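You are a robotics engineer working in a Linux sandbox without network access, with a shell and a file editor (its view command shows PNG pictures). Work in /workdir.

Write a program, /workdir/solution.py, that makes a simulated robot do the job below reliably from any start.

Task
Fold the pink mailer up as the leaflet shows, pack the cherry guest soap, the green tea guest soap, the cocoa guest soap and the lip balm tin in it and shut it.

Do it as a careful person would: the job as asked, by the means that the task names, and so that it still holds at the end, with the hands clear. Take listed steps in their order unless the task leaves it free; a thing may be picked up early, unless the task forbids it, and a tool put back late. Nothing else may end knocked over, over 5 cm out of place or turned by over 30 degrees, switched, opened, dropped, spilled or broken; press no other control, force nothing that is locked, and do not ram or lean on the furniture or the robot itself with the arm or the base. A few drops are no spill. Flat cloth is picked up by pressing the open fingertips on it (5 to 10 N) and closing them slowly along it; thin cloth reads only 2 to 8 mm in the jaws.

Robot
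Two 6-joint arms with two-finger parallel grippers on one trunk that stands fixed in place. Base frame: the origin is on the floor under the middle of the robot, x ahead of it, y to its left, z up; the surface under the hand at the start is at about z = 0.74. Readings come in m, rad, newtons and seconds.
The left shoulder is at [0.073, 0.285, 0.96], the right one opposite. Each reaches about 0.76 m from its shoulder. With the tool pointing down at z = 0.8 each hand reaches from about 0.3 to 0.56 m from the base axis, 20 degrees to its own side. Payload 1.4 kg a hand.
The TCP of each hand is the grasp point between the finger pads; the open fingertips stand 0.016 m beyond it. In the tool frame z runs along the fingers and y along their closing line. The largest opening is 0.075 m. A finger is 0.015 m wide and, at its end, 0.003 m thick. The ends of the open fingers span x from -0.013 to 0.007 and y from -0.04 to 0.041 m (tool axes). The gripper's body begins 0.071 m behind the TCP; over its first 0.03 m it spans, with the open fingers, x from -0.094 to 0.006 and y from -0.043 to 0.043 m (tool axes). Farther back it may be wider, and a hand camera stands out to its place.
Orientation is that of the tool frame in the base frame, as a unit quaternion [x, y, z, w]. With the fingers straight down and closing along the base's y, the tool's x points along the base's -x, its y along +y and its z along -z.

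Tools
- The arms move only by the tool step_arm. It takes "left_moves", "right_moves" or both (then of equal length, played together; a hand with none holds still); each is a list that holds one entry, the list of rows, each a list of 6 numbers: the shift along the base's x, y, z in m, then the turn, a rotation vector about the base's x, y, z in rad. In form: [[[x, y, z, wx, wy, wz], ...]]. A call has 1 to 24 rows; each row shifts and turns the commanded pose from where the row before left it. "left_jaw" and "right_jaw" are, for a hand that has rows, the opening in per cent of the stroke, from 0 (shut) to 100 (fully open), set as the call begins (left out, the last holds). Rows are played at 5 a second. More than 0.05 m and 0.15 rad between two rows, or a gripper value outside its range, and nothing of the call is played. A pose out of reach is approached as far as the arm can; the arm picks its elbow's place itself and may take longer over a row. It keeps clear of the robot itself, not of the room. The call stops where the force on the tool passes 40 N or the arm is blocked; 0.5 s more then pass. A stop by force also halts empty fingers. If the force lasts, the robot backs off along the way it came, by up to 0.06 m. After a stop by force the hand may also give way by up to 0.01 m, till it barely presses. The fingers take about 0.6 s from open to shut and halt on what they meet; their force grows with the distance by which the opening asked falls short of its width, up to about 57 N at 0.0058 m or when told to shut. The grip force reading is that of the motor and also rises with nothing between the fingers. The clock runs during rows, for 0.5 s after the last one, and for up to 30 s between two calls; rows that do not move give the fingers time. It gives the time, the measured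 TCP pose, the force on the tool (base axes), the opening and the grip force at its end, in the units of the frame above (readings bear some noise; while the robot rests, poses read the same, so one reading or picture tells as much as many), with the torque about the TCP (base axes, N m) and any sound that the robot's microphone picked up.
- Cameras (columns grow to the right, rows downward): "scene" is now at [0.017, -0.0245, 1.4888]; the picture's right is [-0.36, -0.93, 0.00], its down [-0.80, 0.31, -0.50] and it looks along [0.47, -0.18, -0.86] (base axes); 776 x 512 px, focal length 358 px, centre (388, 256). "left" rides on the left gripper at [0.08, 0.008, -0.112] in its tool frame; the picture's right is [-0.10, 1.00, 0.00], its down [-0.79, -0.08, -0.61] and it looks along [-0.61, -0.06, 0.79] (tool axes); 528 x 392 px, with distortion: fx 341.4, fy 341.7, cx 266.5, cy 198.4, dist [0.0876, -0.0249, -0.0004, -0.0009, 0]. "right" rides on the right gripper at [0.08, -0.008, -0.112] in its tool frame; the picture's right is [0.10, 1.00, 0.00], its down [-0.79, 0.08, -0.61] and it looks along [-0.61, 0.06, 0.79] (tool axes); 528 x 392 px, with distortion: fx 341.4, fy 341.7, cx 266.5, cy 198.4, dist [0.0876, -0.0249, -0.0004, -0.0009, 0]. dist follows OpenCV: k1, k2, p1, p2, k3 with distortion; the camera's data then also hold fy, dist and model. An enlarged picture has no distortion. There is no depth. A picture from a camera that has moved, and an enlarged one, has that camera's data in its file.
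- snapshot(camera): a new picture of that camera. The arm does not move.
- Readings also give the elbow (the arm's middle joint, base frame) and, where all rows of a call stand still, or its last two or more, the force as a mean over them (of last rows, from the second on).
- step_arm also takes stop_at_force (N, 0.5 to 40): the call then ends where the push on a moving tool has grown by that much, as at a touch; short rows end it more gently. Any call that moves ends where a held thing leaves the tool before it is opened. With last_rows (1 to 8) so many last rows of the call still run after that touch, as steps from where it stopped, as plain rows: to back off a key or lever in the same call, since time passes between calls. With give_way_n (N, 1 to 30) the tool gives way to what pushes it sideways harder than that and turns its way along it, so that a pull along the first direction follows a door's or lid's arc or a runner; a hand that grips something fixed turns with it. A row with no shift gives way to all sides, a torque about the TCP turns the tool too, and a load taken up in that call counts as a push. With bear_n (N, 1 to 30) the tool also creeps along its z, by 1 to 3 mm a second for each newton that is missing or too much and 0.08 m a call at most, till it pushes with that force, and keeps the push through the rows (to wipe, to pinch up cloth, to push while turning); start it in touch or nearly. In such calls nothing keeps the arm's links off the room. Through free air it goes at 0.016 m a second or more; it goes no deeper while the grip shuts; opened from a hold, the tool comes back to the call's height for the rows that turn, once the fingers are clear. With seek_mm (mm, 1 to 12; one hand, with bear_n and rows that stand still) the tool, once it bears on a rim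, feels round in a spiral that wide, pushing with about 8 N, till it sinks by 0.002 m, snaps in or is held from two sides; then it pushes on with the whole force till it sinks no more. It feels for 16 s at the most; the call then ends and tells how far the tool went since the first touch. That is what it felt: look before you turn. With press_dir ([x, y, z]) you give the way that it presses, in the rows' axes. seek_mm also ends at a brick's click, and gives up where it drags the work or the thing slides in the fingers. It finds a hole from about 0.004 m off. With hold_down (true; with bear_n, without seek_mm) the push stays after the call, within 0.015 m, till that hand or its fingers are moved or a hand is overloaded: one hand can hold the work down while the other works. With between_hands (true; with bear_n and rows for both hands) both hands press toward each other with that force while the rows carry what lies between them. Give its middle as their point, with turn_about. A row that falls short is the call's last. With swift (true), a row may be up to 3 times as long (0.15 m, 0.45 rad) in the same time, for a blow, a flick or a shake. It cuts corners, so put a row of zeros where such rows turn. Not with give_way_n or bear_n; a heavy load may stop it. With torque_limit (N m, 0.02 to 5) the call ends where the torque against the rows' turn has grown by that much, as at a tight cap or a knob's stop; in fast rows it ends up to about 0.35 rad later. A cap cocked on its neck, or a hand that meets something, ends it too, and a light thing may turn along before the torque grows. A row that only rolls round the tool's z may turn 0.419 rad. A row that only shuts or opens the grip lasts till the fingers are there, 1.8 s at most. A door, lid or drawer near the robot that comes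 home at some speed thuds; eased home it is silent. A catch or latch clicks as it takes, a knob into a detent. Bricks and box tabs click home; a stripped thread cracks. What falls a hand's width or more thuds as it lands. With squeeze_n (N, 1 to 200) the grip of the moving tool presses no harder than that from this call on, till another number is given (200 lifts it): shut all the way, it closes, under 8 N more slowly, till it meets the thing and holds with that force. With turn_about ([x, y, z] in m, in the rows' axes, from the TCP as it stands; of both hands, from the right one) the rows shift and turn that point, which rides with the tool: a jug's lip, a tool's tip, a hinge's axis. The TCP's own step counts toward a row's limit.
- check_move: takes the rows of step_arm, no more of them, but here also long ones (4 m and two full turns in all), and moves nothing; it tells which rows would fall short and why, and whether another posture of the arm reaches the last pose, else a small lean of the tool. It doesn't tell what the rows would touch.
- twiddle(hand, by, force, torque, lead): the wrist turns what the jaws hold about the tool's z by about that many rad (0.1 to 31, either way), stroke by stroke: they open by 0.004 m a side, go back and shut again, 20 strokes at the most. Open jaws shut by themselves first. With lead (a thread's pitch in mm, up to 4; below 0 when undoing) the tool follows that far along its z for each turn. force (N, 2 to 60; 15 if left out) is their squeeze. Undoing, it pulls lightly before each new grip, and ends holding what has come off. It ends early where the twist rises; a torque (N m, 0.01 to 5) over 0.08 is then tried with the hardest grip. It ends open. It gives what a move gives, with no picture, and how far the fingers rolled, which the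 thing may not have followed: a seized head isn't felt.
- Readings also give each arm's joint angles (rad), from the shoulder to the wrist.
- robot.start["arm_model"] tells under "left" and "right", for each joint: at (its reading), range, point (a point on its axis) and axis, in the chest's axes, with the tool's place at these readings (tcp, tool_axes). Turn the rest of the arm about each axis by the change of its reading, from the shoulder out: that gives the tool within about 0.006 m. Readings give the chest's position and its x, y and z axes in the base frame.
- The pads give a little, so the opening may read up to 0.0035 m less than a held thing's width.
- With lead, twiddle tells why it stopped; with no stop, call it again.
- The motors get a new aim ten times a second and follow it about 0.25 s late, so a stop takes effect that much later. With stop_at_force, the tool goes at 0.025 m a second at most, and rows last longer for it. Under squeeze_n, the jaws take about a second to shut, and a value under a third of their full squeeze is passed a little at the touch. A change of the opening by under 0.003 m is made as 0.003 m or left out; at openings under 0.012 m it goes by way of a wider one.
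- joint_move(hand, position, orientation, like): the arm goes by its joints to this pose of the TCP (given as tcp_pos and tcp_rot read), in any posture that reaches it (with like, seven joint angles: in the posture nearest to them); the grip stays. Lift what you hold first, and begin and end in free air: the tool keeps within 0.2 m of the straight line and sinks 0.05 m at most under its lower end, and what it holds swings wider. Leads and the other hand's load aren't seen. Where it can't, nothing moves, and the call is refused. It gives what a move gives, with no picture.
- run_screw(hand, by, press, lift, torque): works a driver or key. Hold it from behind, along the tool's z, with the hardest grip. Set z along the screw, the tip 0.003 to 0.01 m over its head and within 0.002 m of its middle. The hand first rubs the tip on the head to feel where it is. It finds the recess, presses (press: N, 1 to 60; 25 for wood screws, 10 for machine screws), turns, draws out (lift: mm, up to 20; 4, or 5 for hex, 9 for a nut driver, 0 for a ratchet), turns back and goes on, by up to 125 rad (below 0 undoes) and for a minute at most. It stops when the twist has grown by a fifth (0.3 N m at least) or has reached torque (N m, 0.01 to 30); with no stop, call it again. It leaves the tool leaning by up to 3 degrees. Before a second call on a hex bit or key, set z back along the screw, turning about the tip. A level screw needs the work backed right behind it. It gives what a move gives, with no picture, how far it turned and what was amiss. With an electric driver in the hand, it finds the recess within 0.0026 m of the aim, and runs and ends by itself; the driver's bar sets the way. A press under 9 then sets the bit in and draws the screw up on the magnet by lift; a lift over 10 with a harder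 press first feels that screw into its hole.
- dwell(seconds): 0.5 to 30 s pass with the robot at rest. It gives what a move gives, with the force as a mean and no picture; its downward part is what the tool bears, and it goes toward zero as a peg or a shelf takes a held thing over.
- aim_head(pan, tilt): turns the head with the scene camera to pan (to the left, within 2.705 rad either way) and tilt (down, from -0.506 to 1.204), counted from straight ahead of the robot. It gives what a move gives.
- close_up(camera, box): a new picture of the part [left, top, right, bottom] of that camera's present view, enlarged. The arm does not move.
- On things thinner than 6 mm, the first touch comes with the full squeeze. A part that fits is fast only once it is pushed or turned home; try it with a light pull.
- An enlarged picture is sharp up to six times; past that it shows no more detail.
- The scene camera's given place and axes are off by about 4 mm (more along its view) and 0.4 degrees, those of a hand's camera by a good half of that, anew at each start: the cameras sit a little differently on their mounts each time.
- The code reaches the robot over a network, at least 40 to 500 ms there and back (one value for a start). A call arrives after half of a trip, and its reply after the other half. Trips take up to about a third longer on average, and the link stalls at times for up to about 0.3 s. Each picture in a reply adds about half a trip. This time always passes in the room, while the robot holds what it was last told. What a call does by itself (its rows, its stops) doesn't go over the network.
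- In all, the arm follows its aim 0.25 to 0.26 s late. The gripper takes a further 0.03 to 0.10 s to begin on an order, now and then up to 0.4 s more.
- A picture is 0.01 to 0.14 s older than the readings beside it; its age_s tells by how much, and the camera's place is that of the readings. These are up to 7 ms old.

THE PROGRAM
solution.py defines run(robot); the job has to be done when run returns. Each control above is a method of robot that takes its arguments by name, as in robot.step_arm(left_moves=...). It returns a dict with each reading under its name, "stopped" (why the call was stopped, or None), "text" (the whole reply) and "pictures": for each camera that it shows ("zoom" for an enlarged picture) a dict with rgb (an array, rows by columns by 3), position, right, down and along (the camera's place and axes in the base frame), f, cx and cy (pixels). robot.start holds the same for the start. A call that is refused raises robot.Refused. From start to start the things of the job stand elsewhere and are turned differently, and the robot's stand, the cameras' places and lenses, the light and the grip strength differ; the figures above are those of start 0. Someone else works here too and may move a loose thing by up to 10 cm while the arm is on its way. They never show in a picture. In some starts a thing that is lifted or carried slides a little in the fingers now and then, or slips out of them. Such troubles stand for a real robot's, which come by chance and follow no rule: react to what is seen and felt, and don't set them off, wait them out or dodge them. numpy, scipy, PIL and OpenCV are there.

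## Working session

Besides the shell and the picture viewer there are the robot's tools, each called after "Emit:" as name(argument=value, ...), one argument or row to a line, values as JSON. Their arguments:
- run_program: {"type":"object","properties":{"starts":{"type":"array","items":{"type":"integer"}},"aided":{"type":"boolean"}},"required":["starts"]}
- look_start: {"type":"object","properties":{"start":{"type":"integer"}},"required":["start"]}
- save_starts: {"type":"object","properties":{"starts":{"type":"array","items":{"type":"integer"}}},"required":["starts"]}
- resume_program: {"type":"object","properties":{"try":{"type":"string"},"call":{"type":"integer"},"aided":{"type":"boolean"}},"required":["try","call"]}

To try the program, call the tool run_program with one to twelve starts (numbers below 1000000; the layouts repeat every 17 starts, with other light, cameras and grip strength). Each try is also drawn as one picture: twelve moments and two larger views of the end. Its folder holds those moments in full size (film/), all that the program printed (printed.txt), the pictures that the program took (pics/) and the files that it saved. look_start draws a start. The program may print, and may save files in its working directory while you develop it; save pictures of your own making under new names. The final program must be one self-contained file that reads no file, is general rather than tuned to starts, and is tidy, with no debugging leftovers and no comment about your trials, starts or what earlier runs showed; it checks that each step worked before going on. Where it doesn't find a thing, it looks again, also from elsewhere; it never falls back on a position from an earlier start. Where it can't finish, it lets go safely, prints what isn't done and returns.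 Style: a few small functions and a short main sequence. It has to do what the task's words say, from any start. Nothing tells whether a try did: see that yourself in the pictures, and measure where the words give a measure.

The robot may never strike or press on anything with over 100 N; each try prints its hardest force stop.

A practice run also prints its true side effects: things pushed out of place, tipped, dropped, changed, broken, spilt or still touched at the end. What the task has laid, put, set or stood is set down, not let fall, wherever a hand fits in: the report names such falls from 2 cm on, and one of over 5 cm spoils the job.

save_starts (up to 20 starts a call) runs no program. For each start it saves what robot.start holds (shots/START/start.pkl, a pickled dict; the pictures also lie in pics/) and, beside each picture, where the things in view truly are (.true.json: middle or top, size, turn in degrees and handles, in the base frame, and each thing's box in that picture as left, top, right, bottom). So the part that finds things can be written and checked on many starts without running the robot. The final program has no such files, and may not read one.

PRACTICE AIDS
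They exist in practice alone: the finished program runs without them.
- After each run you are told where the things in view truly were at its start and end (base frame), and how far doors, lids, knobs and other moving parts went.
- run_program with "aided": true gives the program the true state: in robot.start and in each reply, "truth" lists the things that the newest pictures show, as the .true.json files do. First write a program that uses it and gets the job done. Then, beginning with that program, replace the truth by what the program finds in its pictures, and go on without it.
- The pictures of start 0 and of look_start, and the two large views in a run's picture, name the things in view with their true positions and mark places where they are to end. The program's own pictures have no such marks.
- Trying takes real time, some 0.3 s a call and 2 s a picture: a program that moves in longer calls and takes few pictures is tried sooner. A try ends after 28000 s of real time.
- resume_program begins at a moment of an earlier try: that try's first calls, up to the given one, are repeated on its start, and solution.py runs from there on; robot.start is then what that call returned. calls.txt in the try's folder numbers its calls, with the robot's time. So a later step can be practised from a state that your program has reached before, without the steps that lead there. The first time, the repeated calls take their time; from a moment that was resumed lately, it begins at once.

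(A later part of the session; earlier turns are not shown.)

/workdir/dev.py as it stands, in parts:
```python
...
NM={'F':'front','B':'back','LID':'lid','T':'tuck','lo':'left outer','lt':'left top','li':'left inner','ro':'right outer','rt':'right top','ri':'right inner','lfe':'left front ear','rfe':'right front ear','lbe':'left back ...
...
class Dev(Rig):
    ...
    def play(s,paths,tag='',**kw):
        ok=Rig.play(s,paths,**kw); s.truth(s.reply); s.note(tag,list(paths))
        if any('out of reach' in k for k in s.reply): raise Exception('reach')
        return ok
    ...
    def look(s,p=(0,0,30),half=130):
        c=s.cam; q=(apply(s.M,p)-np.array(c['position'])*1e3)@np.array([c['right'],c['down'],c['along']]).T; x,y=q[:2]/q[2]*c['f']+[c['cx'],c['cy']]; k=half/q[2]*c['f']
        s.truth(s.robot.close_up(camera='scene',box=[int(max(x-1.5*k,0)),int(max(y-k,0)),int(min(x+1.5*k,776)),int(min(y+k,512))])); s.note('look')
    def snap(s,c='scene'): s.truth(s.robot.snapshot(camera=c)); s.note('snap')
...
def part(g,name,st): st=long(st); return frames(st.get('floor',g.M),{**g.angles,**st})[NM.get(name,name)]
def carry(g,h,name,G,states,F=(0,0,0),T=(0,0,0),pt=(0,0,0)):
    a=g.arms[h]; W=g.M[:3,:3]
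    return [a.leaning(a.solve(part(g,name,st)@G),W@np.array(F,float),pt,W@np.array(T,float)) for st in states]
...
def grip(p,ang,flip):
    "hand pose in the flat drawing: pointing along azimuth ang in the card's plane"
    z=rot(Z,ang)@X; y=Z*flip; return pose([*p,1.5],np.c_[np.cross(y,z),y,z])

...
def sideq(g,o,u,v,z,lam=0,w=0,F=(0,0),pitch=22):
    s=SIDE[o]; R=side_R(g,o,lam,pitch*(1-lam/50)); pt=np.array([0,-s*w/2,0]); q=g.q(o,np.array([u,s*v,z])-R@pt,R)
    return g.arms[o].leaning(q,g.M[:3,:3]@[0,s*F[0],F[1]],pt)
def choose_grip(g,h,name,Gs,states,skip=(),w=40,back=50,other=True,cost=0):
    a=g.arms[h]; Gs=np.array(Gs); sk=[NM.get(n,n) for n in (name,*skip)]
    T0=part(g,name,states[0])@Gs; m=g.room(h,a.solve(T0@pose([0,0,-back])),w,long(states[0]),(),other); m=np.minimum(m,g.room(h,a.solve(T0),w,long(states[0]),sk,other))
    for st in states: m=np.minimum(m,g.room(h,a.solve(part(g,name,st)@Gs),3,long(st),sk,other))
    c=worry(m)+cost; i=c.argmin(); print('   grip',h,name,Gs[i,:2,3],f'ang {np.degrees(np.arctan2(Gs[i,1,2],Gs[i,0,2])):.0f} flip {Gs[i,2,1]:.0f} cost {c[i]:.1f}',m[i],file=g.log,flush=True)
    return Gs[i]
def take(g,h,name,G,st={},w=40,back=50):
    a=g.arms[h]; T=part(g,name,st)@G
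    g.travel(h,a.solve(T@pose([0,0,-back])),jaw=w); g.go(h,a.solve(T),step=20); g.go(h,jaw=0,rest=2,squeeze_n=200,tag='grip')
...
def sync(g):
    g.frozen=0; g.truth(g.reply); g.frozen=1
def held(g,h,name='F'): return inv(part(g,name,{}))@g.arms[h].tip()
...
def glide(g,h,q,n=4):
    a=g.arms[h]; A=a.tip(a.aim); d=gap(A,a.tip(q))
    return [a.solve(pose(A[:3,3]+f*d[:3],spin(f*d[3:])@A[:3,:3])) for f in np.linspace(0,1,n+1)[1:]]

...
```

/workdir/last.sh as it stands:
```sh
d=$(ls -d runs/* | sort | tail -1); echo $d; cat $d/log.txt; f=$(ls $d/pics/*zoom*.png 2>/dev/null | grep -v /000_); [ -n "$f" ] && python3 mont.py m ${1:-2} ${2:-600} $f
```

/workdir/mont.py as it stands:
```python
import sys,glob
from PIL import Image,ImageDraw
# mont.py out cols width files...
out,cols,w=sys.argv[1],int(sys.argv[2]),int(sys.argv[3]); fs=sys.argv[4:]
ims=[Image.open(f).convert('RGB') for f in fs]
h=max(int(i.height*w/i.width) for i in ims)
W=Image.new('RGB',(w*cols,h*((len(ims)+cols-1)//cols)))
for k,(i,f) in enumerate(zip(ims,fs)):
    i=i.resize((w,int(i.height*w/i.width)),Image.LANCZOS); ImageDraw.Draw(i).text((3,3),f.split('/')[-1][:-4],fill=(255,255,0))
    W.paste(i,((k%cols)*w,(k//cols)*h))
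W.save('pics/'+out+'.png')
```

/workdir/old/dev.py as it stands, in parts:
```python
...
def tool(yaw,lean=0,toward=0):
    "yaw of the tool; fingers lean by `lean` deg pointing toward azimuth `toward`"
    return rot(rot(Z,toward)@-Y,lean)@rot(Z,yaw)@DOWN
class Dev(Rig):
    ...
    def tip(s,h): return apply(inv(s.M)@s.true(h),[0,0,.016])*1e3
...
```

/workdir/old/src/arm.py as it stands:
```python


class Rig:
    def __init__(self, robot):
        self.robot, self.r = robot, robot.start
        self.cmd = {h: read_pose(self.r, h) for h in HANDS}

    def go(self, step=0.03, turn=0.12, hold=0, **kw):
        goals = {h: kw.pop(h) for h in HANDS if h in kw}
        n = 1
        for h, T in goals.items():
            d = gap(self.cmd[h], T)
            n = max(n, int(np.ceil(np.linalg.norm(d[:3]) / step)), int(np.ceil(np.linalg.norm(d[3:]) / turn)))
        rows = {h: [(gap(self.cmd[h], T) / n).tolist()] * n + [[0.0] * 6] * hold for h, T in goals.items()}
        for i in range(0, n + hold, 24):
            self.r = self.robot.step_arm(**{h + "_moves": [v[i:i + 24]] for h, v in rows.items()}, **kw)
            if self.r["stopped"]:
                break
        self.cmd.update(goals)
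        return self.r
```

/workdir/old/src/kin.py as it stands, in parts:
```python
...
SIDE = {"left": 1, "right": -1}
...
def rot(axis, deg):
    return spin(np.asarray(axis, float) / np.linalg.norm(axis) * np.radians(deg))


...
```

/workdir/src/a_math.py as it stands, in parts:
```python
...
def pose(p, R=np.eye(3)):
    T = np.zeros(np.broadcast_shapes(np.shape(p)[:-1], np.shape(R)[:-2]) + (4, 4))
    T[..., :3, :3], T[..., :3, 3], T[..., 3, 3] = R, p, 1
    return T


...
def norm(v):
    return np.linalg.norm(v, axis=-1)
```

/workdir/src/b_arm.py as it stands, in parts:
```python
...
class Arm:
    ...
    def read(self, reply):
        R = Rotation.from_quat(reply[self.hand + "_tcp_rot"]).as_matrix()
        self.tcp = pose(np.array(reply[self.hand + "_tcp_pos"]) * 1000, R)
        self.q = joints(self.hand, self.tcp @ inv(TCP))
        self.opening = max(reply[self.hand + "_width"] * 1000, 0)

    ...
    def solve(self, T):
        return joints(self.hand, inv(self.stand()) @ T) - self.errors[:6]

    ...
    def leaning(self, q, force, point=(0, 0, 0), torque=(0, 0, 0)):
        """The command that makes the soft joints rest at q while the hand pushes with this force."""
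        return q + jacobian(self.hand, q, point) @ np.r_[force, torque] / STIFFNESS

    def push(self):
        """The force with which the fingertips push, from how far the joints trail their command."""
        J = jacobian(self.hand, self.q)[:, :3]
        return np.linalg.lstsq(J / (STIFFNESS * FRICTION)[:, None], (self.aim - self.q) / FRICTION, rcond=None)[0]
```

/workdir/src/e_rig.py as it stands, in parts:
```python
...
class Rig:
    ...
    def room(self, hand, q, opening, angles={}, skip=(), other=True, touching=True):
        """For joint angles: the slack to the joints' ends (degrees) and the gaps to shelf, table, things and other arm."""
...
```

View /workdir/pics/m.png

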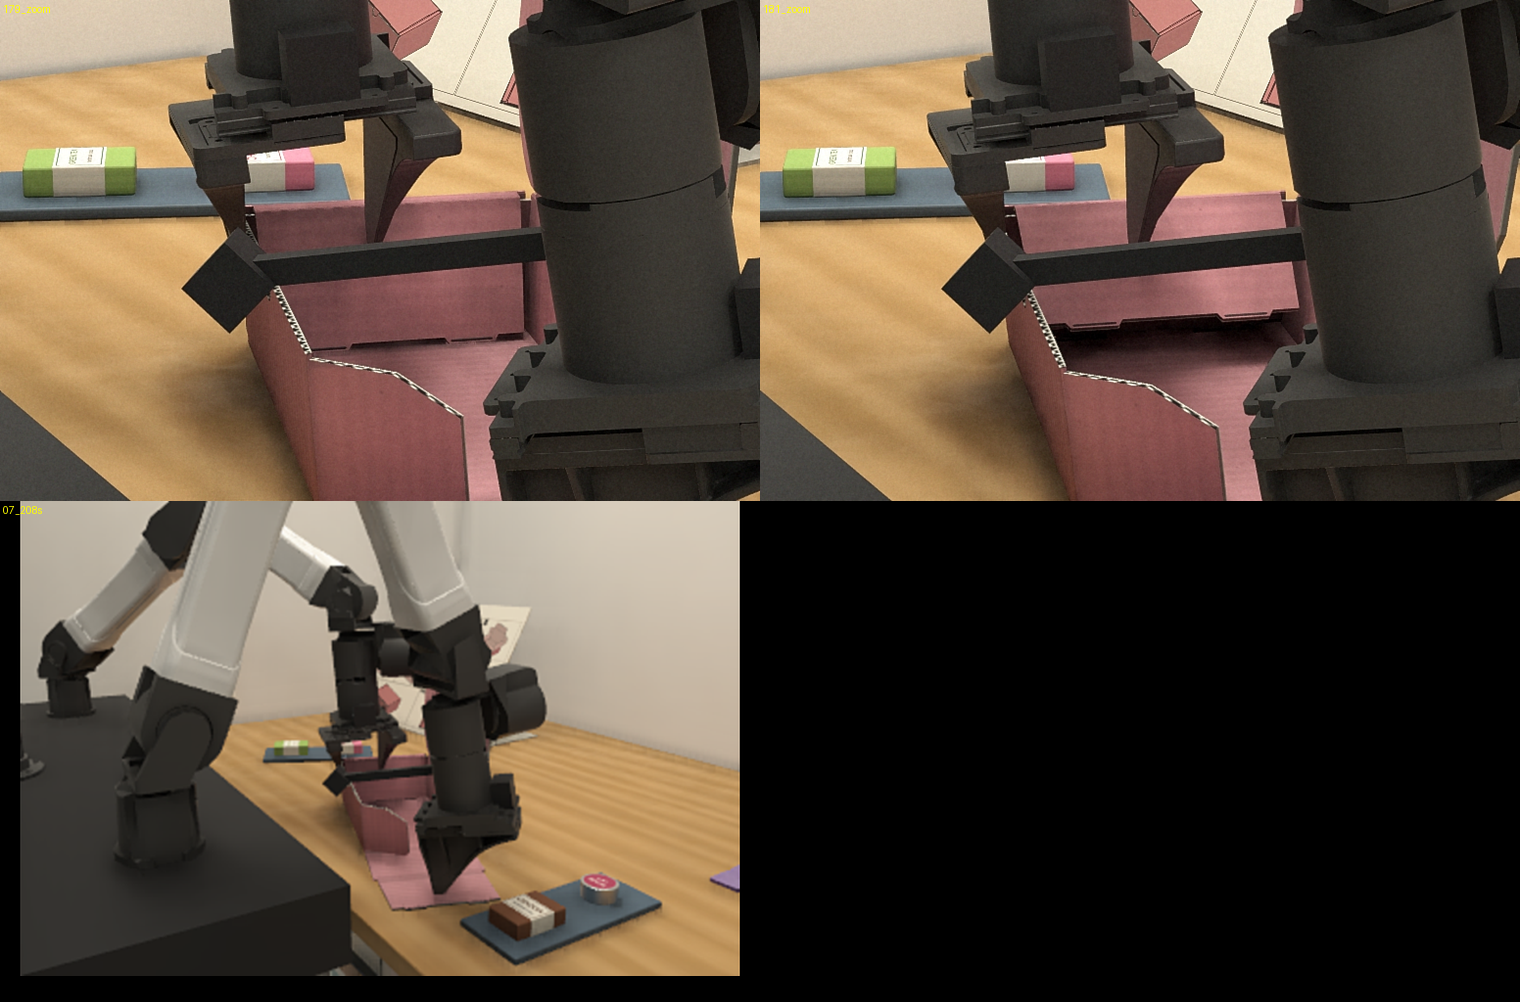

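```bash
cd /workdir
cat >> dev.py <<'EOF'

def rollq(g,o,u,v,z,az,pitch,lam=0,w=75,F=(0,0),chk=True):
    "az: 0 = straddling the side wall, 90 = second finger toward the front; (u,v,z) is the rolling fingertip"
    s=SIDE[o]; R=rot(X,-s*lam)@rot(Y,-pitch)@tool(s*az); pt=np.array([0,-s*w/2,0])
    if u is None: u=-64+w*abs(R[0,1])+6*abs(R[0,0])
    q=g.q(o,np.array([u,s*v,z])-R@pt,R)
    if chk: print('    ',round(u),v,z,'2nd',np.array([u,s*v,z])-2*R@pt,g.room(o,q,w,skip=[NM[o[0]+k] for k in ('o','t','i','fe','be')]+['front']),file=g.log)
    return g.arms[o].leaning(q,g.M[:3,:3]@[0,s*F[0],F[1]],pt)
EOF
cat > solution.py <<'EOF'
exec(open('/workdir/dev.py').read())
def run(robot):
    g=Dev(robot,14,('073_start14',108)); o='left'; h='right'; arm=g.arms[o]; s=SIDE[o]; sync(g); a=g.arms[h]
    G=held(g,h); P=lambda *k,**kw:rollq(g,o,*k,**kw)
    H=lambda F,f=0,N=10:carry(g,h,'F',G,[{'F':F}],F=[0,s*f,-N])
    g.go(o,*glide(g,o,P(-40,135,98,78,26,30,0)),tag='turn')
    g.play({o:[P(-6,112,102,78,26,20,75,(-2,0))],h:H(90,2)},left_jaw=100,step=10); g.look((0,40,70),170)
    for u,v,z,F in ((-5,92,103,(-3,-1)),(-2,73,88,(-2,-4)),(None,66,84,(-1,-5))):
        g.play({o:[P(u,v,z,78,26,15,75,F)],h:H(91,-F[0])},step=10)
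    g.look((0,40,70),170)
    g.go(h,a.q); g.go(h,jaw=20,rest=1); T=a.tip(); g.go(h,a.solve(pose(part(g,'F',{})[:3,0]*-50)@T),tag='let go'); g.snap(); sync(g)
    n='rbe'; B0=g.angles['back']; e0=g.angles[NM[n]]
    Gs=[grip((64+hh,-s*(99.8+r)),180+s*an,f) for hh,r in ((22,30),(28,36),(18,38)) for an in range(-70,71,7) for f in (1,-1)]
    sts=[{'B':B0,n:e0},{'B':76,n:e0},{'B':92,n:e0}]
    G=choose_grip(g,h,n,Gs,sts,skip=('ro','rt','ri','B','rfe'),w=30,back=45)
    take(g,h,n,G,w=30,back=45)
    g.go(h,*carry(g,h,n,G,sts[1:],F=[0,0,-4],T=[0,-100,0]),tag='erect'); g.angles.update(back=90)
    g.look((0,0,70),170)
    for v,z,p,l,w,F in ((64,80,26,12,70,(-1,-5)),(58,69,22,6,66,(0,-4)),(54,50,14,0,60,(1,-4)),(60,42,10,0,58,(2,-4))):
        g.go(o,P(None,v,z,78,p,l,w,F),step=8,jaw=w)
    g.look((0,60,70),150)
    u=-10
    g.go(o,P(u,62,41,70,5,0,75,(2,-4)),jaw=75,step=8)
    g.go(o,*[P(u,64,40,az,0,0,75,(2,-3)) for az in (55,40,25,10,0)],tag='straddle'); g.look((0,60,70),150)
EOF
```

```text
(no output)
```

Emit:
resume_program(
  try="runs/073_start14",
  call=108,
  aided=true,
)

```text
start 14: the program ran to its end; ended at 192 s after 24 calls; force stops 0; side effects: mailer right back ear is still touched; mailer left inner is still touched; mailer flap is still touched; picture: runs/080_start14/film.png
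truly, at the start (base frame, m): pink mailer middle [0.412, -0.109, 0.741], turned -109.0 degrees; cherry guest soap middle [0.509, 0.232, 0.757], turned 64.0 degrees; pink mailer inside top [0.416, -0.11, 0.743], turned -109.0 degrees; green tea guest soap middle [0.419, 0.276, 0.757], turned 64.0 degrees; cocoa guest soap middle [0.371, -0.4, 0.757], turned -90.0 degrees; lip balm tin middle [0.471, -0.4, 0.757], turned -90.0 degrees; pink mailer right outer wall middle [0.367, -0.236, 0.741], turned to 0.0 degrees (shut 90.0, open 0.0); pink mailer right wall top middle [0.356, -0.269, 0.741], turned to 0.0 degrees (shut 90.0, open 0.0); pink mailer right inner wall middle [0.344, -0.302, 0.741], turned to 0.0 degrees (shut 90.0, open 0.0); pink mailer right back ear middle [0.458, -0.261, 0.741], turned to 0.0 degrees (shut 90.0, open 0.0); pink mailer right front ear middle [0.28, -0.199, 0.741], turned to -0.0 degrees (shut 90.0, open 0.0); sample board middle [0.421, -0.4, 0.744], turned -90.0 degrees; pink mailer back wall middle [0.502, -0.14, 0.741], turned to -0.0 degrees (shut 90.0, open 0.0); pink mailer front wall middle [0.322, -0.077, 0.741], turned to 0.0 degrees (shut 90.0, open 0.0); pink mailer right lid wing middle [0.554, -0.281, 0.741], turned to 0.0 degrees (shut 90.0, open 0.0); pink mailer left front ear middle [0.365, 0.044, 0.741], turned to -0.0 degrees (shut 90.0, open 0.0)
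truly, at the end (base frame, m): pink mailer middle [0.439, -0.097, 0.741], turned -119.0 degrees; cherry guest soap middle [0.509, 0.233, 0.757], turned 66.0 degrees; green tea guest soap middle [0.419, 0.276, 0.757], turned 64.0 degrees; cocoa guest soap middle [0.371, -0.4, 0.757], turned -90.0 degrees; lip balm tin middle [0.471, -0.4, 0.757], turned -90.0 degrees; pink mailer left front ear middle [0.455, 0.009, 0.774], turned to 89.2 degrees (shut 90.0, open 0.0); pink mailer right back ear middle [0.419, -0.224, 0.772], turned to 43.9 degrees (shut 90.0, open 0.0); pink mailer right outer wall middle [0.373, -0.215, 0.743], turned to 3.5 degrees (shut 90.0, open 0.0); pink mailer right wall top middle [0.356, -0.245, 0.746], turned to 0.9 degrees (shut 90.0, open 0.0); pink mailer left wall top middle [0.489, -0.008, 0.805], turned to 91.2 degrees (shut 90.0, open 0.0); pink mailer left inner wall middle [0.475, -0.033, 0.787], turned to 35.1 degrees (shut 90.0, open 0.0); pink mailer left outer wall middle [0.49, -0.006, 0.773], turned to 87.8 degrees (shut 90.0, open 0.0); pink mailer right front ear middle [0.343, -0.178, 0.774], turned to 51.6 degrees (shut 90.0, open 0.0); pink mailer right inner wall middle [0.339, -0.275, 0.749], turned to 1.0 degrees (shut 90.0, open 0.0); pink mailer front wall middle [0.381, -0.064, 0.773], turned to 84.6 degrees (shut 90.0, open 0.0); pink mailer right lid wing middle [0.448, -0.235, 0.867], turned to 1.3 degrees (shut 90.0, open 0.0)
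truly, parts that move: pink mailer right outer wall turns from 90 (shut) to 0 (open) degrees: 0 at the start, 0 to 29.3 on the way, 3.5 at the end; pink mailer right wall top turns from 90 (shut) to 0 (open) degrees: 0 at the start, 0 to 1.2 on the way, 0.9 at the end; pink mailer right inner wall turns from 90 (shut) to 0 (open) degrees: 0 at the start, 0 to 1.2 on the way, 1 at the end; pink mailer right back ear turns from 90 (shut) to 0 (open) degrees: 0 at the start, 0 to 55.9 on the way, 43.9 at the end; pink mailer right front ear turns from 90 (shut) to 0 (open) degrees: -0 at the start, -0 to 55.4 on the way, 51.6 at the end; pink mailer back wall turns from 90 (shut) to 0 (open) degrees: -0 at the start, -0 to -0 on the way, -0 at the end; pink mailer front wall turns from 90 (shut) to 0 (open) degrees: 0 at the start, 0 to 89.3 on the way, 84.6 at the end; pink mailer right lid wing turns from 90 (shut) to 0 (open) degrees: 0 at the start, 0 to 1.3 on the way, 1.3 at the end
```

```bash
cd /workdir; sh last.sh
```

```text
runs/080_start14
     -40 135 98 2nd [-40. 135.  98.] [ 26.4 193.3 105.9 101.1 168.9]
109 turn l[-38.2 139.   93.1] P[ 1.  -1.4 -0.9] li=4.7 lt=5.4 lfe=81.3 lo=69.4 lbe=77 M([0.41, -0.102, 0.741], -110.0, 0)
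     -6 112 102 2nd [-71.9 115.7  66.4] [ 25.1 171.5  84.3  91.8 120.3]
110  l[-43.6 110.3  80.1] P[ 0.1 -1.2 -0.9] w74.7/0 r[-62.4 -73.3  35.9] P[-1.3 -2.6 -0. ] w2.5/59 rfe=51.9 lfe=89.5 lo=89.1 F=87.7 ro=6.7 lbe=89.2 M([0.413, -0.1, 0.741], -109.0, 0)
111 look  
     -5 92 103 2nd [-70.9  98.7  67.9] [ 23.2 162.5  89.3  91.5  94.6]
112  l[-37.7  92.4  82.5] P[-0.4 -2.1 -1.8] w74.7/1 r[-61.7 -73.   36.3] P[-1.1 -1.1 -1.1] w2.5/59 li=13.2 lt=18.6 lfe=90.1 lo=90.4 F=88.8 ro=5.1 lbe=93.2
     -2 73 88 2nd [-67.9  79.7  52.9] [ 20.7 151.3  74.3  73.4  70.8]
113  l[-39.1  76.8  69.1] P[ 0.  -2.2 -4.4] w74.8/1 r[-61.2 -73.2  36. ] P[-0.8 -0.9 -3.2] w2.5/59 li=15.8 lt=42.7 F=89.3 ro=4.6 lbe=99.8
     3 66 84 2nd [-62.9  72.7  48.9] [ 20.  151.3  70.3  68.5  62.1]
114  l[-39.2  74.3  63.2] P[ 0.8 -2.  -6.7] w74.8/1 r[-61.  -73.5  35.8] P[-1.  -2.4 -2.2] w2.5/59 li=26.1 lt=41.3 lbe=101
115 look  
116  r[-61.3 -71.9  36.8] P[ 0.2  0.1 -0.7] w2.5/59 lt=41.7
117  r[-62.1 -72.8  36.2] P[ 0.3  0.3 -1. ] w20.6/0 F=82.5 ro=13.1 lbe=101.4
118 let go r[-69.5 -74.4  81.8] P[-0.2 -1.   1.8] w20.6/0 lt=42.3 M([0.413, -0.101, 0.741], -109.0, 0)
119 snap  li=26.6
   grip right rbe [  92.  -135.8] ang 124 flip 1 cost 0.7 [ 15.8  62.3  11.   11.4 146.5]
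120  r[  39.3 -146.    79.6] P[ 0.1  0.8 -1.3] w30.4/0 li=27.1
121  r[  49.9 -123.6   41.7] P[ 0.9  1.5 -2.3] w30.4/0 lt=42.7
122 grip r[  50.1 -123.3   41.7] P[ 0.9  1.2 -1.9] w2.1/59 rbe=54.1 ro=13.5 M([0.413, -0.1, 0.742], -109.0, 0)
123 erect r[  34.3 -122.2   28.7] P[ 1.5  0.  -3.3] w2.1/59 rbe=55.9 ro=4.7 li=29.4 lt=48.9 F=81.8 M([0.415, -0.1, 0.742], -107.0, 0)
124 look  lo=90 M([0.414, -0.1, 0.741], -107.0, 0)
     -1 64 80 2nd [-62.9  72.   47.6] [ 19.3 146.5  71.   59.7 136.9]
125  l[-43.9  71.   54.5] P[-0.3 -0.6 -4. ] w70.1/1 lt=54.7 F=82.4
     -3 58 69 2nd [-62.8  69.1  43.5] [ 19.7 143.7  71.5  54.3 116.7]
126  l[-45.3  71.8  51.2] P[ 1.  -1.  -5.1] w66.0/0 li=32 lt=65.2 lo=90.4 F=82.9 M([0.415, -0.1, 0.741], -107.0, 0)
     -6 54 50 2nd [-62.8  66.5  35.8] [ 19.5 147.6  67.   34.3  92.1]
127  l[-45.4  70.7  39.8] P[ 0.1  0.5 -3.1] w60.1/0 li=35.5 lt=87.7 F=84.2
     -7 60 42 2nd [-62.8  72.1  32.1] [ 20.5 156.   64.1  21.1  92.1]
128  l[-45.3  74.1  34.2] P[-0.6  1.4 -0.9] w57.1/0 lfe=89.4 li=38.6 lt=94.7 lo=88.7 F=85.2
129 look  
     -10 62 41 2nd [-80.2  87.7  34.9] [ 29.8 152.   67.5   8.8 107.7]
130  l[-50.6  81.   33. ] P[-1.1  1.9  0.2] w75.0/0 li=40.6
     -10 64 40 2nd [-71.4 107.   40. ] [ 31.1 157.5  73.  -17.1 128.1]
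     -10 64 40 2nd [-58.2 121.5  40. ] [ 27.7 156.4  73.  -18.3 150.2]
     -10 64 40 2nd [-41.7 132.   40. ] [ 23.5 161.4  73.  -14.2 147.8]
     -10 64 40 2nd [-23.  137.9  40. ] [ 13.6 172.1  73.  -18.7 145.8]
     -10 64 40 2nd [-10. 139.  40.] [  4.  182.1  73.  -10.9 144.7]
131 straddle l[ -9.  113.6  38.6] P[-0.1  1.  -4.7] w75.0/0 rbe=43.9 ro=3.5 lt=91.2 li=35.1 lo=87.8 lbe=89.4 M([0.439, -0.097, 0.741], -119.0, 0)
132 look  
```

```bash
cd /workdir
cat > solution.py <<'EOF'
exec(open('/workdir/dev.py').read())
def run(robot):
    g=Dev(robot,14,('073_start14',115)); o='left'; h='right'; arm=g.arms[o]; s=SIDE[o]; sync(g); a=g.arms[h]
    P=lambda *k,**kw:sideq(g,o,-15,*k,**kw)
    g.go(o,P(62,82,0,75,(-1,-5)),step=10)
    g.go(h,a.q); g.go(h,jaw=20,rest=1); T=a.tip(); g.go(h,a.solve(pose(part(g,'F',{})[:3,0]*-50)@T),tag='let go'); g.snap(); sync(g)
    n='rbe'; B0=g.angles['back']; e0=g.angles[NM[n]]
    Gs=[grip((64+hh,-s*(99.8+r)),180+s*an,f) for hh,r in ((22,30),(28,36),(18,38)) for an in range(-70,71,7) for f in (1,-1)]
    sts=[{'B':B0,n:e0},{'B':76,n:e0},{'B':92,n:e0}]
    G=choose_grip(g,h,n,Gs,sts,skip=('ro','rt','ri','B','rfe'),w=30,back=45)
    take(g,h,n,G,w=30,back=45)
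    g.go(h,*carry(g,h,n,G,sts[1:],F=[0,0,-4],T=[0,-100,0]),tag='erect'); g.angles.update(back=90)
    for v,z,w,F in ((58,69,75,(0,-4)),(54,50,56,(0,-4)),(62,36,46,(0,-3)),(72,22,35,(0,-2)),(77,13,29,(0,-1))):
        g.go(o,P(v,z,0,w,F),step=8,jaw=w)
    g.look((0,60,50),120)
    for S in (15,30,200):
        g.go(o,P(93,13,0,12),jaw=0,squeeze_n=S,rest=4,tag=f'S{S}'); print('     ',[(k,v) for k,v in g.reply.items() if not k.startswith(('left','right','chest','truth','pict','text'))],file=g.log)
    g.look((0,60,50),120)
    g.go(o,P(80,13,0,40),jaw=40,rest=2,tag='open'); g.look((0,60,50),120)
EOF
```

```text
(no output)
```

Emit:
resume_program(
  try="runs/073_start14",
  call=115,
  aided=true,
)

```text
start 14: the program ran to its end; ended at 195 s after 21 calls; force stops 0; side effects: mailer right back ear is still touched; mailer left inner is still touched; mailer right front ear is still touched; picture: runs/081_start14/film.png
truly, at the start (base frame, m): pink mailer middle [0.412, -0.109, 0.741], turned -109.0 degrees; cherry guest soap middle [0.509, 0.232, 0.757], turned 64.0 degrees; pink mailer inside top [0.416, -0.11, 0.743], turned -109.0 degrees; green tea guest soap middle [0.419, 0.276, 0.757], turned 64.0 degrees; cocoa guest soap middle [0.371, -0.4, 0.757], turned -90.0 degrees; lip balm tin middle [0.471, -0.4, 0.757], turned -90.0 degrees; pink mailer right outer wall middle [0.367, -0.236, 0.741], turned to 0.0 degrees (shut 90.0, open 0.0); pink mailer right wall top middle [0.356, -0.269, 0.741], turned to 0.0 degrees (shut 90.0, open 0.0); pink mailer right inner wall middle [0.344, -0.302, 0.741], turned to 0.0 degrees (shut 90.0, open 0.0); pink mailer right back ear middle [0.458, -0.261, 0.741], turned to 0.0 degrees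 (shut 90.0, open 0.0); pink mailer right front ear middle [0.28, -0.199, 0.741], turned to -0.0 degrees (shut 90.0, open 0.0); sample board middle [0.421, -0.4, 0.744], turned -90.0 degrees; pink mailer back wall middle [0.502, -0.14, 0.741], turned to -0.0 degrees (shut 90.0, open 0.0); pink mailer front wall middle [0.322, -0.077, 0.741], turned to 0.0 degrees (shut 90.0, open 0.0); pink mailer right lid wing middle [0.554, -0.281, 0.741], turned to 0.0 degrees (shut 90.0, open 0.0); pink mailer left front ear middle [0.365, 0.044, 0.741], turned to -0.0 degrees (shut 90.0, open 0.0)
truly, at the end (base frame, m): pink mailer middle [0.417, -0.103, 0.742], turned -109.0 degrees; pink mailer inside top [0.42, -0.105, 0.743], turned -109.0 degrees; green tea guest soap middle [0.419, 0.276, 0.757], turned 64.0 degrees; cocoa guest soap middle [0.371, -0.4, 0.757], turned -90.0 degrees; lip balm tin middle [0.471, -0.4, 0.757], turned -90.0 degrees; pink mailer left inner wall middle [0.441, -0.034, 0.81], turned to 63.4 degrees (shut 90.0, open 0.0); pink mailer right back ear middle [0.416, -0.226, 0.772], turned to 56.4 degrees (shut 90.0, open 0.0); pink mailer right outer wall middle [0.372, -0.231, 0.745], turned to 5.3 degrees (shut 90.0, open 0.0); pink mailer left wall top middle [0.452, -0.003, 0.807], turned to 31.2 degrees (shut 90.0, open 0.0); pink mailer right wall top middle [0.36, -0.263, 0.748], turned to 1.0 degrees (shut 90.0, open 0.0); pink mailer left front ear middle [0.404, 0.008, 0.78], turned to 87.7 degrees (shut 90.0, open 0.0); pink mailer left outer wall middle [0.452, -0.004, 0.773], turned to 85.7 degrees (shut 90.0, open 0.0); pink mailer right front ear middle [0.324, -0.197, 0.778], turned to 46.9 degrees (shut 90.0, open 0.0); pink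 mailer right inner wall middle [0.349, -0.295, 0.752], turned to 1.1 degrees (shut 90.0, open 0.0); pink mailer left back ear middle [0.484, -0.021, 0.772], turned to 89.3 degrees (shut 90.0, open 0.0); pink mailer left lid wing middle [0.517, -0.016, 0.868], turned to 0.2 degrees (shut 90.0, open 0.0)
truly, parts that move: pink mailer right outer wall turns from 90 (shut) to 0 (open) degrees: 0 at the start, 0 to 14.6 on the way, 5.3 at the end; pink mailer right wall top turns from 90 (shut) to 0 (open) degrees: 0 at the start, 0 to 1.2 on the way, 1 at the end; pink mailer right inner wall turns from 90 (shut) to 0 (open) degrees: 0 at the start, 0 to 1.1 on the way, 1.1 at the end; pink mailer right back ear turns from 90 (shut) to 0 (open) degrees: 0 at the start, 0 to 57.8 on the way, 56.4 at the end; pink mailer right front ear turns from 90 (shut) to 0 (open) degrees: -0 at the start, -0 to 51.5 on the way, 46.9 at the end; pink mailer back wall turns from 90 (shut) to 0 (open) degrees: -0 at the start, -0 to -0 on the way, -0 at the end; pink mailer front wall turns from 90 (shut) to 0 (open) degrees: 0 at the start, 0 to 90.7 on the way, 81.3 at the end; pink mailer right lid wing turns from 90 (shut) to 0 (open) degrees: 0 at the start, 0 to 1.3 on the way, 1.3 at the end
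```

```bash
cd /workdir; sh last.sh 3 500
```

```text
runs/081_start14
116  l[-18.2 104.   85.6] P[ 1.  -0.7 -6.3] w74.8/0 li=25 lbe=100 M([0.41, -0.102, 0.741], -110.0, 0)
117  r[-63.5 -74.   36.6] P[ 0.1 -0.4 -0.3] w2.5/59 
118  r[-64.4 -74.5  36.4] P[ 0.3 -0.  -0.5] w20.6/0 li=26 lfe=90.8 F=81.4 ro=14.3 lbe=100.5
119 let go r[-74.3 -74.8  81.2] P[-0.  -2.3  4. ] w20.6/0 
120 snap  
   grip right rbe [  92.  -135.8] ang 124 flip 1 cost 0.8 [ 14.5  56.7  11.   11.4 136. ]
121  r[  39.5 -145.3   77.5] P[-0.2  0.2 -0.8] w30.4/0 li=28.2 lfe=97.1 lbe=101
122  r[  47.5 -123.3   40.3] P[ 0.2  0.1 -0.5] w30.4/0 lt=39.8
123 grip r[  49.2 -123.5   39.9] P[-0.1 -0.2  0.2] w2.1/60 rbe=54.6 lt=39.3 li=29 lfe=98 lo=91.1 lbe=101.7 M([0.411, -0.102, 0.742], -109.0, 0)
124 erect r[  34.2 -121.7   27. ] P[-0.9 -1.2 -1.3] w2.1/60 rbe=57.8 ro=5.9 lt=37.6 li=34.2 lfe=96.2 lo=90.4 rfe=47.9 lbe=89.9 M([0.412, -0.102, 0.741], -107.0, 0)
125  l[-18.3 100.7  74.4] P[ 1.7 -0.  -6.8] w74.8/0 lt=32.6 li=52.1 lfe=95.2
126  l[-18.8  91.9  66.2] P[ 2.7 -1.2 -9.6] w55.6/0 lt=22.7 li=75.2 lfe=93.2
127  l[-18.   88.2  64. ] P[  5.7  -1.5 -15.2] w45.4/0 lt=19.6 li=80.9 lfe=92.6 M([0.412, -0.101, 0.741], -107.0, 0)
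128  l[-17.   86.9  62.4] P[  8.4  -1.8 -20.3] w36.4/5 lt=16.5 li=85.7
129  l[-16.5  88.9  62. ] P[  9.3  -2.1 -21.2] w31.6/14 lt=12.6 li=91.3 lfe=91.6
130 look  
131 S15 l[-16.2  90.2  62.3] P[ 10.   -1.8 -21.5] w31.0/9 
      [('stopped', None), ('clock', 190.2)]
132 S30 l[-15.   92.9  62.2] P[  9.7  -1.7 -20.9] w25.3/26 lt=9.6 li=96.9 lfe=91.1 M([0.412, -0.102, 0.741], -108.0, 0)
      [('stopped', None), ('clock', 191.8)]
133 S200 l[-4.1 94.5 69. ] P[  9.5  -2.2 -21.3] lt=28.5 rbe=56.9 ro=5.5 li=65.3 lfe=94.9 rfe=47.1 M([0.416, -0.103, 0.742], -109.0, 0)
      [('stopped', None), ('clock', 193.4)]
134 look  
135 open l[-1.3 83.2 69.8] P[  9.3  -1.7 -21.3] w39.9/0 li=63.4 lt=31.2 lfe=87.7 lo=85.7 lbe=89.3 M([0.417, -0.103, 0.742], -109.0, 0)
136 look  rbe=56.4
```

```bash
cd /workdir
cat > solution.py <<'EOF'
exec(open('/workdir/dev.py').read())
def run(robot):
    g=Dev(robot,14,('073_start14',112)); o='left'; h='right'; arm=g.arms[o]; s=SIDE[o]; sync(g); a=g.arms[h]
    P=lambda *k,**kw:sideq(g,o,-15,*k,**kw); G=held(g,h)
    H=lambda F,f=0,N=10:carry(g,h,'F',G,[{'F':F}],F=[0,s*f,-N])
    for v,z,F in ((84,88,(-4,-3)),(82,78,(-3,-7)),(81,75,(-2,-9))):
        g.play({o:[P(v,z,0,75,F)],h:H(91,-F[0])},step=8)
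    g.go(h,a.q); g.go(h,jaw=20,rest=1); T=a.tip(); g.go(h,a.solve(pose(part(g,'F',{})[:3,0]*-50)@T),tag='let go'); g.snap(); sync(g)
    n='rbe'; B0=g.angles['back']; e0=g.angles[NM[n]]
    Gs=[grip((64+hh,-s*(99.8+r)),180+s*an,f) for hh,r in ((22,30),(28,36),(18,38)) for an in range(-70,71,7) for f in (1,-1)]
    sts=[{'B':B0,n:e0},{'B':76,n:e0},{'B':92,n:e0}]
    G=choose_grip(g,h,n,Gs,sts,skip=('ro','rt','ri','B','rfe'),w=30,back=45)
    take(g,h,n,G,w=30,back=45)
    g.go(h,*carry(g,h,n,G,sts[1:],F=[0,0,-4],T=[0,-100,0]),tag='erect'); g.angles.update(back=90)
    for v,z,w,F in ((72,68,56,(0,-8)),(68,52,42,(0,-6)),(70,36,38,(0,-4)),(74,22,33,(0,-2)),(77,13,29,(0,-1))):
        g.go(o,P(v,z,0,w,F),step=8,jaw=w)
        if norm(arm.push())>18: return g.look((0,60,50),120)
    g.look((0,60,50),120)
    for S in (15,30,200):
        g.go(o,P(93,13,0,12),jaw=0,squeeze_n=S,rest=4,tag=f'S{S}'); print('     ',[(k,v) for k,v in g.reply.items() if not k.startswith(('left','right','chest','truth','pict','text'))],file=g.log)
    g.look((0,60,50),120)
    g.go(o,P(80,13,0,40),jaw=40,rest=2,tag='open'); g.look((0,60,50),120)
EOF
```

```text
(no output)
```

Emit:
resume_program(
  try="runs/073_start14",
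  call=112,
  aided=true,
)

```text
start 14: the program ran to its end; ended at 188 s after 16 calls; force stops 0; side effects: mailer right back ear is still touched; mailer left roll is still touched; mailer left inner is still touched; picture: runs/082_start14/film.png
truly, at the start (base frame, m): pink mailer middle [0.412, -0.109, 0.741], turned -109.0 degrees; cherry guest soap middle [0.509, 0.232, 0.757], turned 64.0 degrees; pink mailer inside top [0.416, -0.11, 0.743], turned -109.0 degrees; green tea guest soap middle [0.419, 0.276, 0.757], turned 64.0 degrees; cocoa guest soap middle [0.371, -0.4, 0.757], turned -90.0 degrees; lip balm tin middle [0.471, -0.4, 0.757], turned -90.0 degrees; pink mailer right outer wall middle [0.367, -0.236, 0.741], turned to 0.0 degrees (shut 90.0, open 0.0); pink mailer right wall top middle [0.356, -0.269, 0.741], turned to 0.0 degrees (shut 90.0, open 0.0); pink mailer right inner wall middle [0.344, -0.302, 0.741], turned to 0.0 degrees (shut 90.0, open 0.0); pink mailer right back ear middle [0.458, -0.261, 0.741], turned to 0.0 degrees (shut 90.0, open 0.0); pink mailer right front ear middle [0.28, -0.199, 0.741], turned to -0.0 degrees (shut 90.0, open 0.0); sample board middle [0.421, -0.4, 0.744], turned -90.0 degrees; pink mailer back wall middle [0.502, -0.14, 0.741], turned to -0.0 degrees (shut 90.0, open 0.0); pink mailer front wall middle [0.322, -0.077, 0.741], turned to 0.0 degrees (shut 90.0, open 0.0); pink mailer right lid wing middle [0.554, -0.281, 0.741], turned to 0.0 degrees (shut 90.0, open 0.0); pink mailer left front ear middle [0.365, 0.044, 0.741], turned to -0.0 degrees (shut 90.0, open 0.0)
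truly, at the end (base frame, m): pink mailer middle [0.412, -0.098, 0.741], turned -108.0 degrees; cherry guest soap middle [0.509, 0.233, 0.757], turned 66.0 degrees; green tea guest soap middle [0.419, 0.276, 0.757], turned 64.0 degrees; cocoa guest soap middle [0.371, -0.4, 0.757], turned -90.0 degrees; lip balm tin middle [0.471, -0.4, 0.757], turned -90.0 degrees; pink mailer right back ear middle [0.415, -0.221, 0.772], turned to 55.7 degrees (shut 90.0, open 0.0); pink mailer left wall top middle [0.444, -0.001, 0.808], turned to 15.5 degrees (shut 90.0, open 0.0); pink mailer left inner wall middle [0.434, -0.031, 0.804], turned to 86.2 degrees (shut 90.0, open 0.0); pink mailer right outer wall middle [0.371, -0.227, 0.744], turned to 4.1 degrees (shut 90.0, open 0.0); pink mailer left front ear middle [0.396, 0.011, 0.78], turned to 92.2 degrees (shut 90.0, open 0.0); pink mailer right wall top middle [0.36, -0.26, 0.746], turned to 1.0 degrees (shut 90.0, open 0.0); pink mailer left outer wall middle [0.444, 0.0, 0.773], turned to 90.4 degrees (shut 90.0, open 0.0); pink mailer right front ear middle [0.324, -0.194, 0.778], turned to 51.4 degrees (shut 90.0, open 0.0); pink mailer right inner wall middle [0.35, -0.292, 0.75], turned to 1.1 degrees (shut 90.0, open 0.0); pink mailer left lid wing middle [0.509, -0.008, 0.868], turned to 0.2 degrees (shut 90.0, open 0.0); pink mailer right lid wing middle [0.438, -0.228, 0.868], turned to 1.3 degrees (shut 90.0, open 0.0)
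truly, parts that move: pink mailer right outer wall turns from 90 (shut) to 0 (open) degrees: 0 at the start, 0 to 29.3 on the way, 4.1 at the end; pink mailer right wall top turns from 90 (shut) to 0 (open) degrees: 0 at the start, 0 to 1.2 on the way, 1 at the end; pink mailer right inner wall turns from 90 (shut) to 0 (open) degrees: 0 at the start, 0 to 1.2 on the way, 1.1 at the end; pink mailer right back ear turns from 90 (shut) to 0 (open) degrees: 0 at the start, 0 to 56.3 on the way, 55.7 at the end; pink mailer right front ear turns from 90 (shut) to 0 (open) degrees: -0 at the start, -0 to 55.3 on the way, 51.4 at the end; pink mailer back wall turns from 90 (shut) to 0 (open) degrees: -0 at the start, -0 to -0 on the way, -0 at the end; pink mailer front wall turns from 90 (shut) to 0 (open) degrees: 0 at the start, 0 to 90.9 on the way, 81 at the end; pink mailer right lid wing turns from 90 (shut) to 0 (open) degrees: 0 at the start, 0 to 1.3 on the way, 1.3 at the end
```

```bash
cd /workdir; sh last.sh 3 500
```

```text
runs/082_start14
113  l[-17.3 110.6  94.5] P[ 1.1 -2.1 -4.7] w74.8/0 r[-64.5 -73.7  36.3] P[-0.1  2.8 -7.3] w2.5/60 li=16.3 lt=31.5 lbe=95.9 M([0.41, -0.102, 0.741], -110.0, 0)
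114  l[-17.3 104.6  81.1] P[ 1.   0.3 -7.9] w75.0/0 r[-64.4 -73.9  36. ] P[-0.1  2.2 -8.1] w2.5/59 lt=39.2 li=28.7 ro=2.5 lbe=100.3
115  l[-17.7 104.4  77.5] P[  1.2   1.5 -10.1] w75.0/0 r[-63.9 -74.3  36. ] P[-0.2  1.1 -7.7] w2.5/59 lt=36.2 li=37.4 F=90.9 lbe=100.9
116  r[-64.3 -73.   36.9] P[ 0.1 -0.1 -0.3] w2.5/59 li=38.9
117  r[-64.9 -73.6  36.4] P[ 0.2  0.1 -0.6] w20.6/0 li=40.5 lfe=90.6 F=81.2 ro=14.3 lbe=101.5
118 let go r[-75.3 -76.9  81.9] P[-0.  -1.1  1.9] w20.6/0 li=41.6
119 snap  
   grip right rbe [  92.  -135.8] ang 124 flip 1 cost 0.8 [ 14.5  56.7  11.   11.4 153.5]
120  r[  38.1 -144.1   79.1] P[-0.5 -0.6  0.5] w30.4/0 lt=33.7 li=46.5 lfe=95.4 lbe=101.9
121  r[  48.9 -122.    43.2] P[ 1.   0.9 -1.5] w30.4/0 lt=33.3 li=47.6
122 grip r[  50.  -122.9   42.5] P[ 0.6  0.7 -0.5] w2.1/59 rbe=54.3 li=48.4 M([0.41, -0.102, 0.742], -110.0, 0)
123 erect r[  34.9 -120.1   30.4] P[-0.4 -1.2 -0.8] w1.9/59 lt=28.7 rbe=56.3 ro=4.4 li=63.3 lfe=91.1 lo=88.7 lbe=89.5 M([0.412, -0.099, 0.741], -107.0, 0)
124  l[-20.1 101.3  67.1] P[ 0.8  1.3 -8.1] w55.9/0 lt=23.5 li=73.9 lfe=89.2 lo=88.2
125  l[-19.5  93.5  65.3] P[  2.7  -0.2 -10.9] w41.8/0 rbe=55.8 lt=18.9 li=80.3 lfe=92.5 lo=90.4 lbe=90 M([0.412, -0.098, 0.741], -108.0, 0)
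126  l[-19.1  91.5  63.9] P[  6.   -1.1 -16.4] w37.6/0 lt=17.6 li=82.9
127  l[-18.6  89.6  63.1] P[  8.6  -1.8 -20.5] w32.9/2 lt=15.6 li=86.1
128 look  
```

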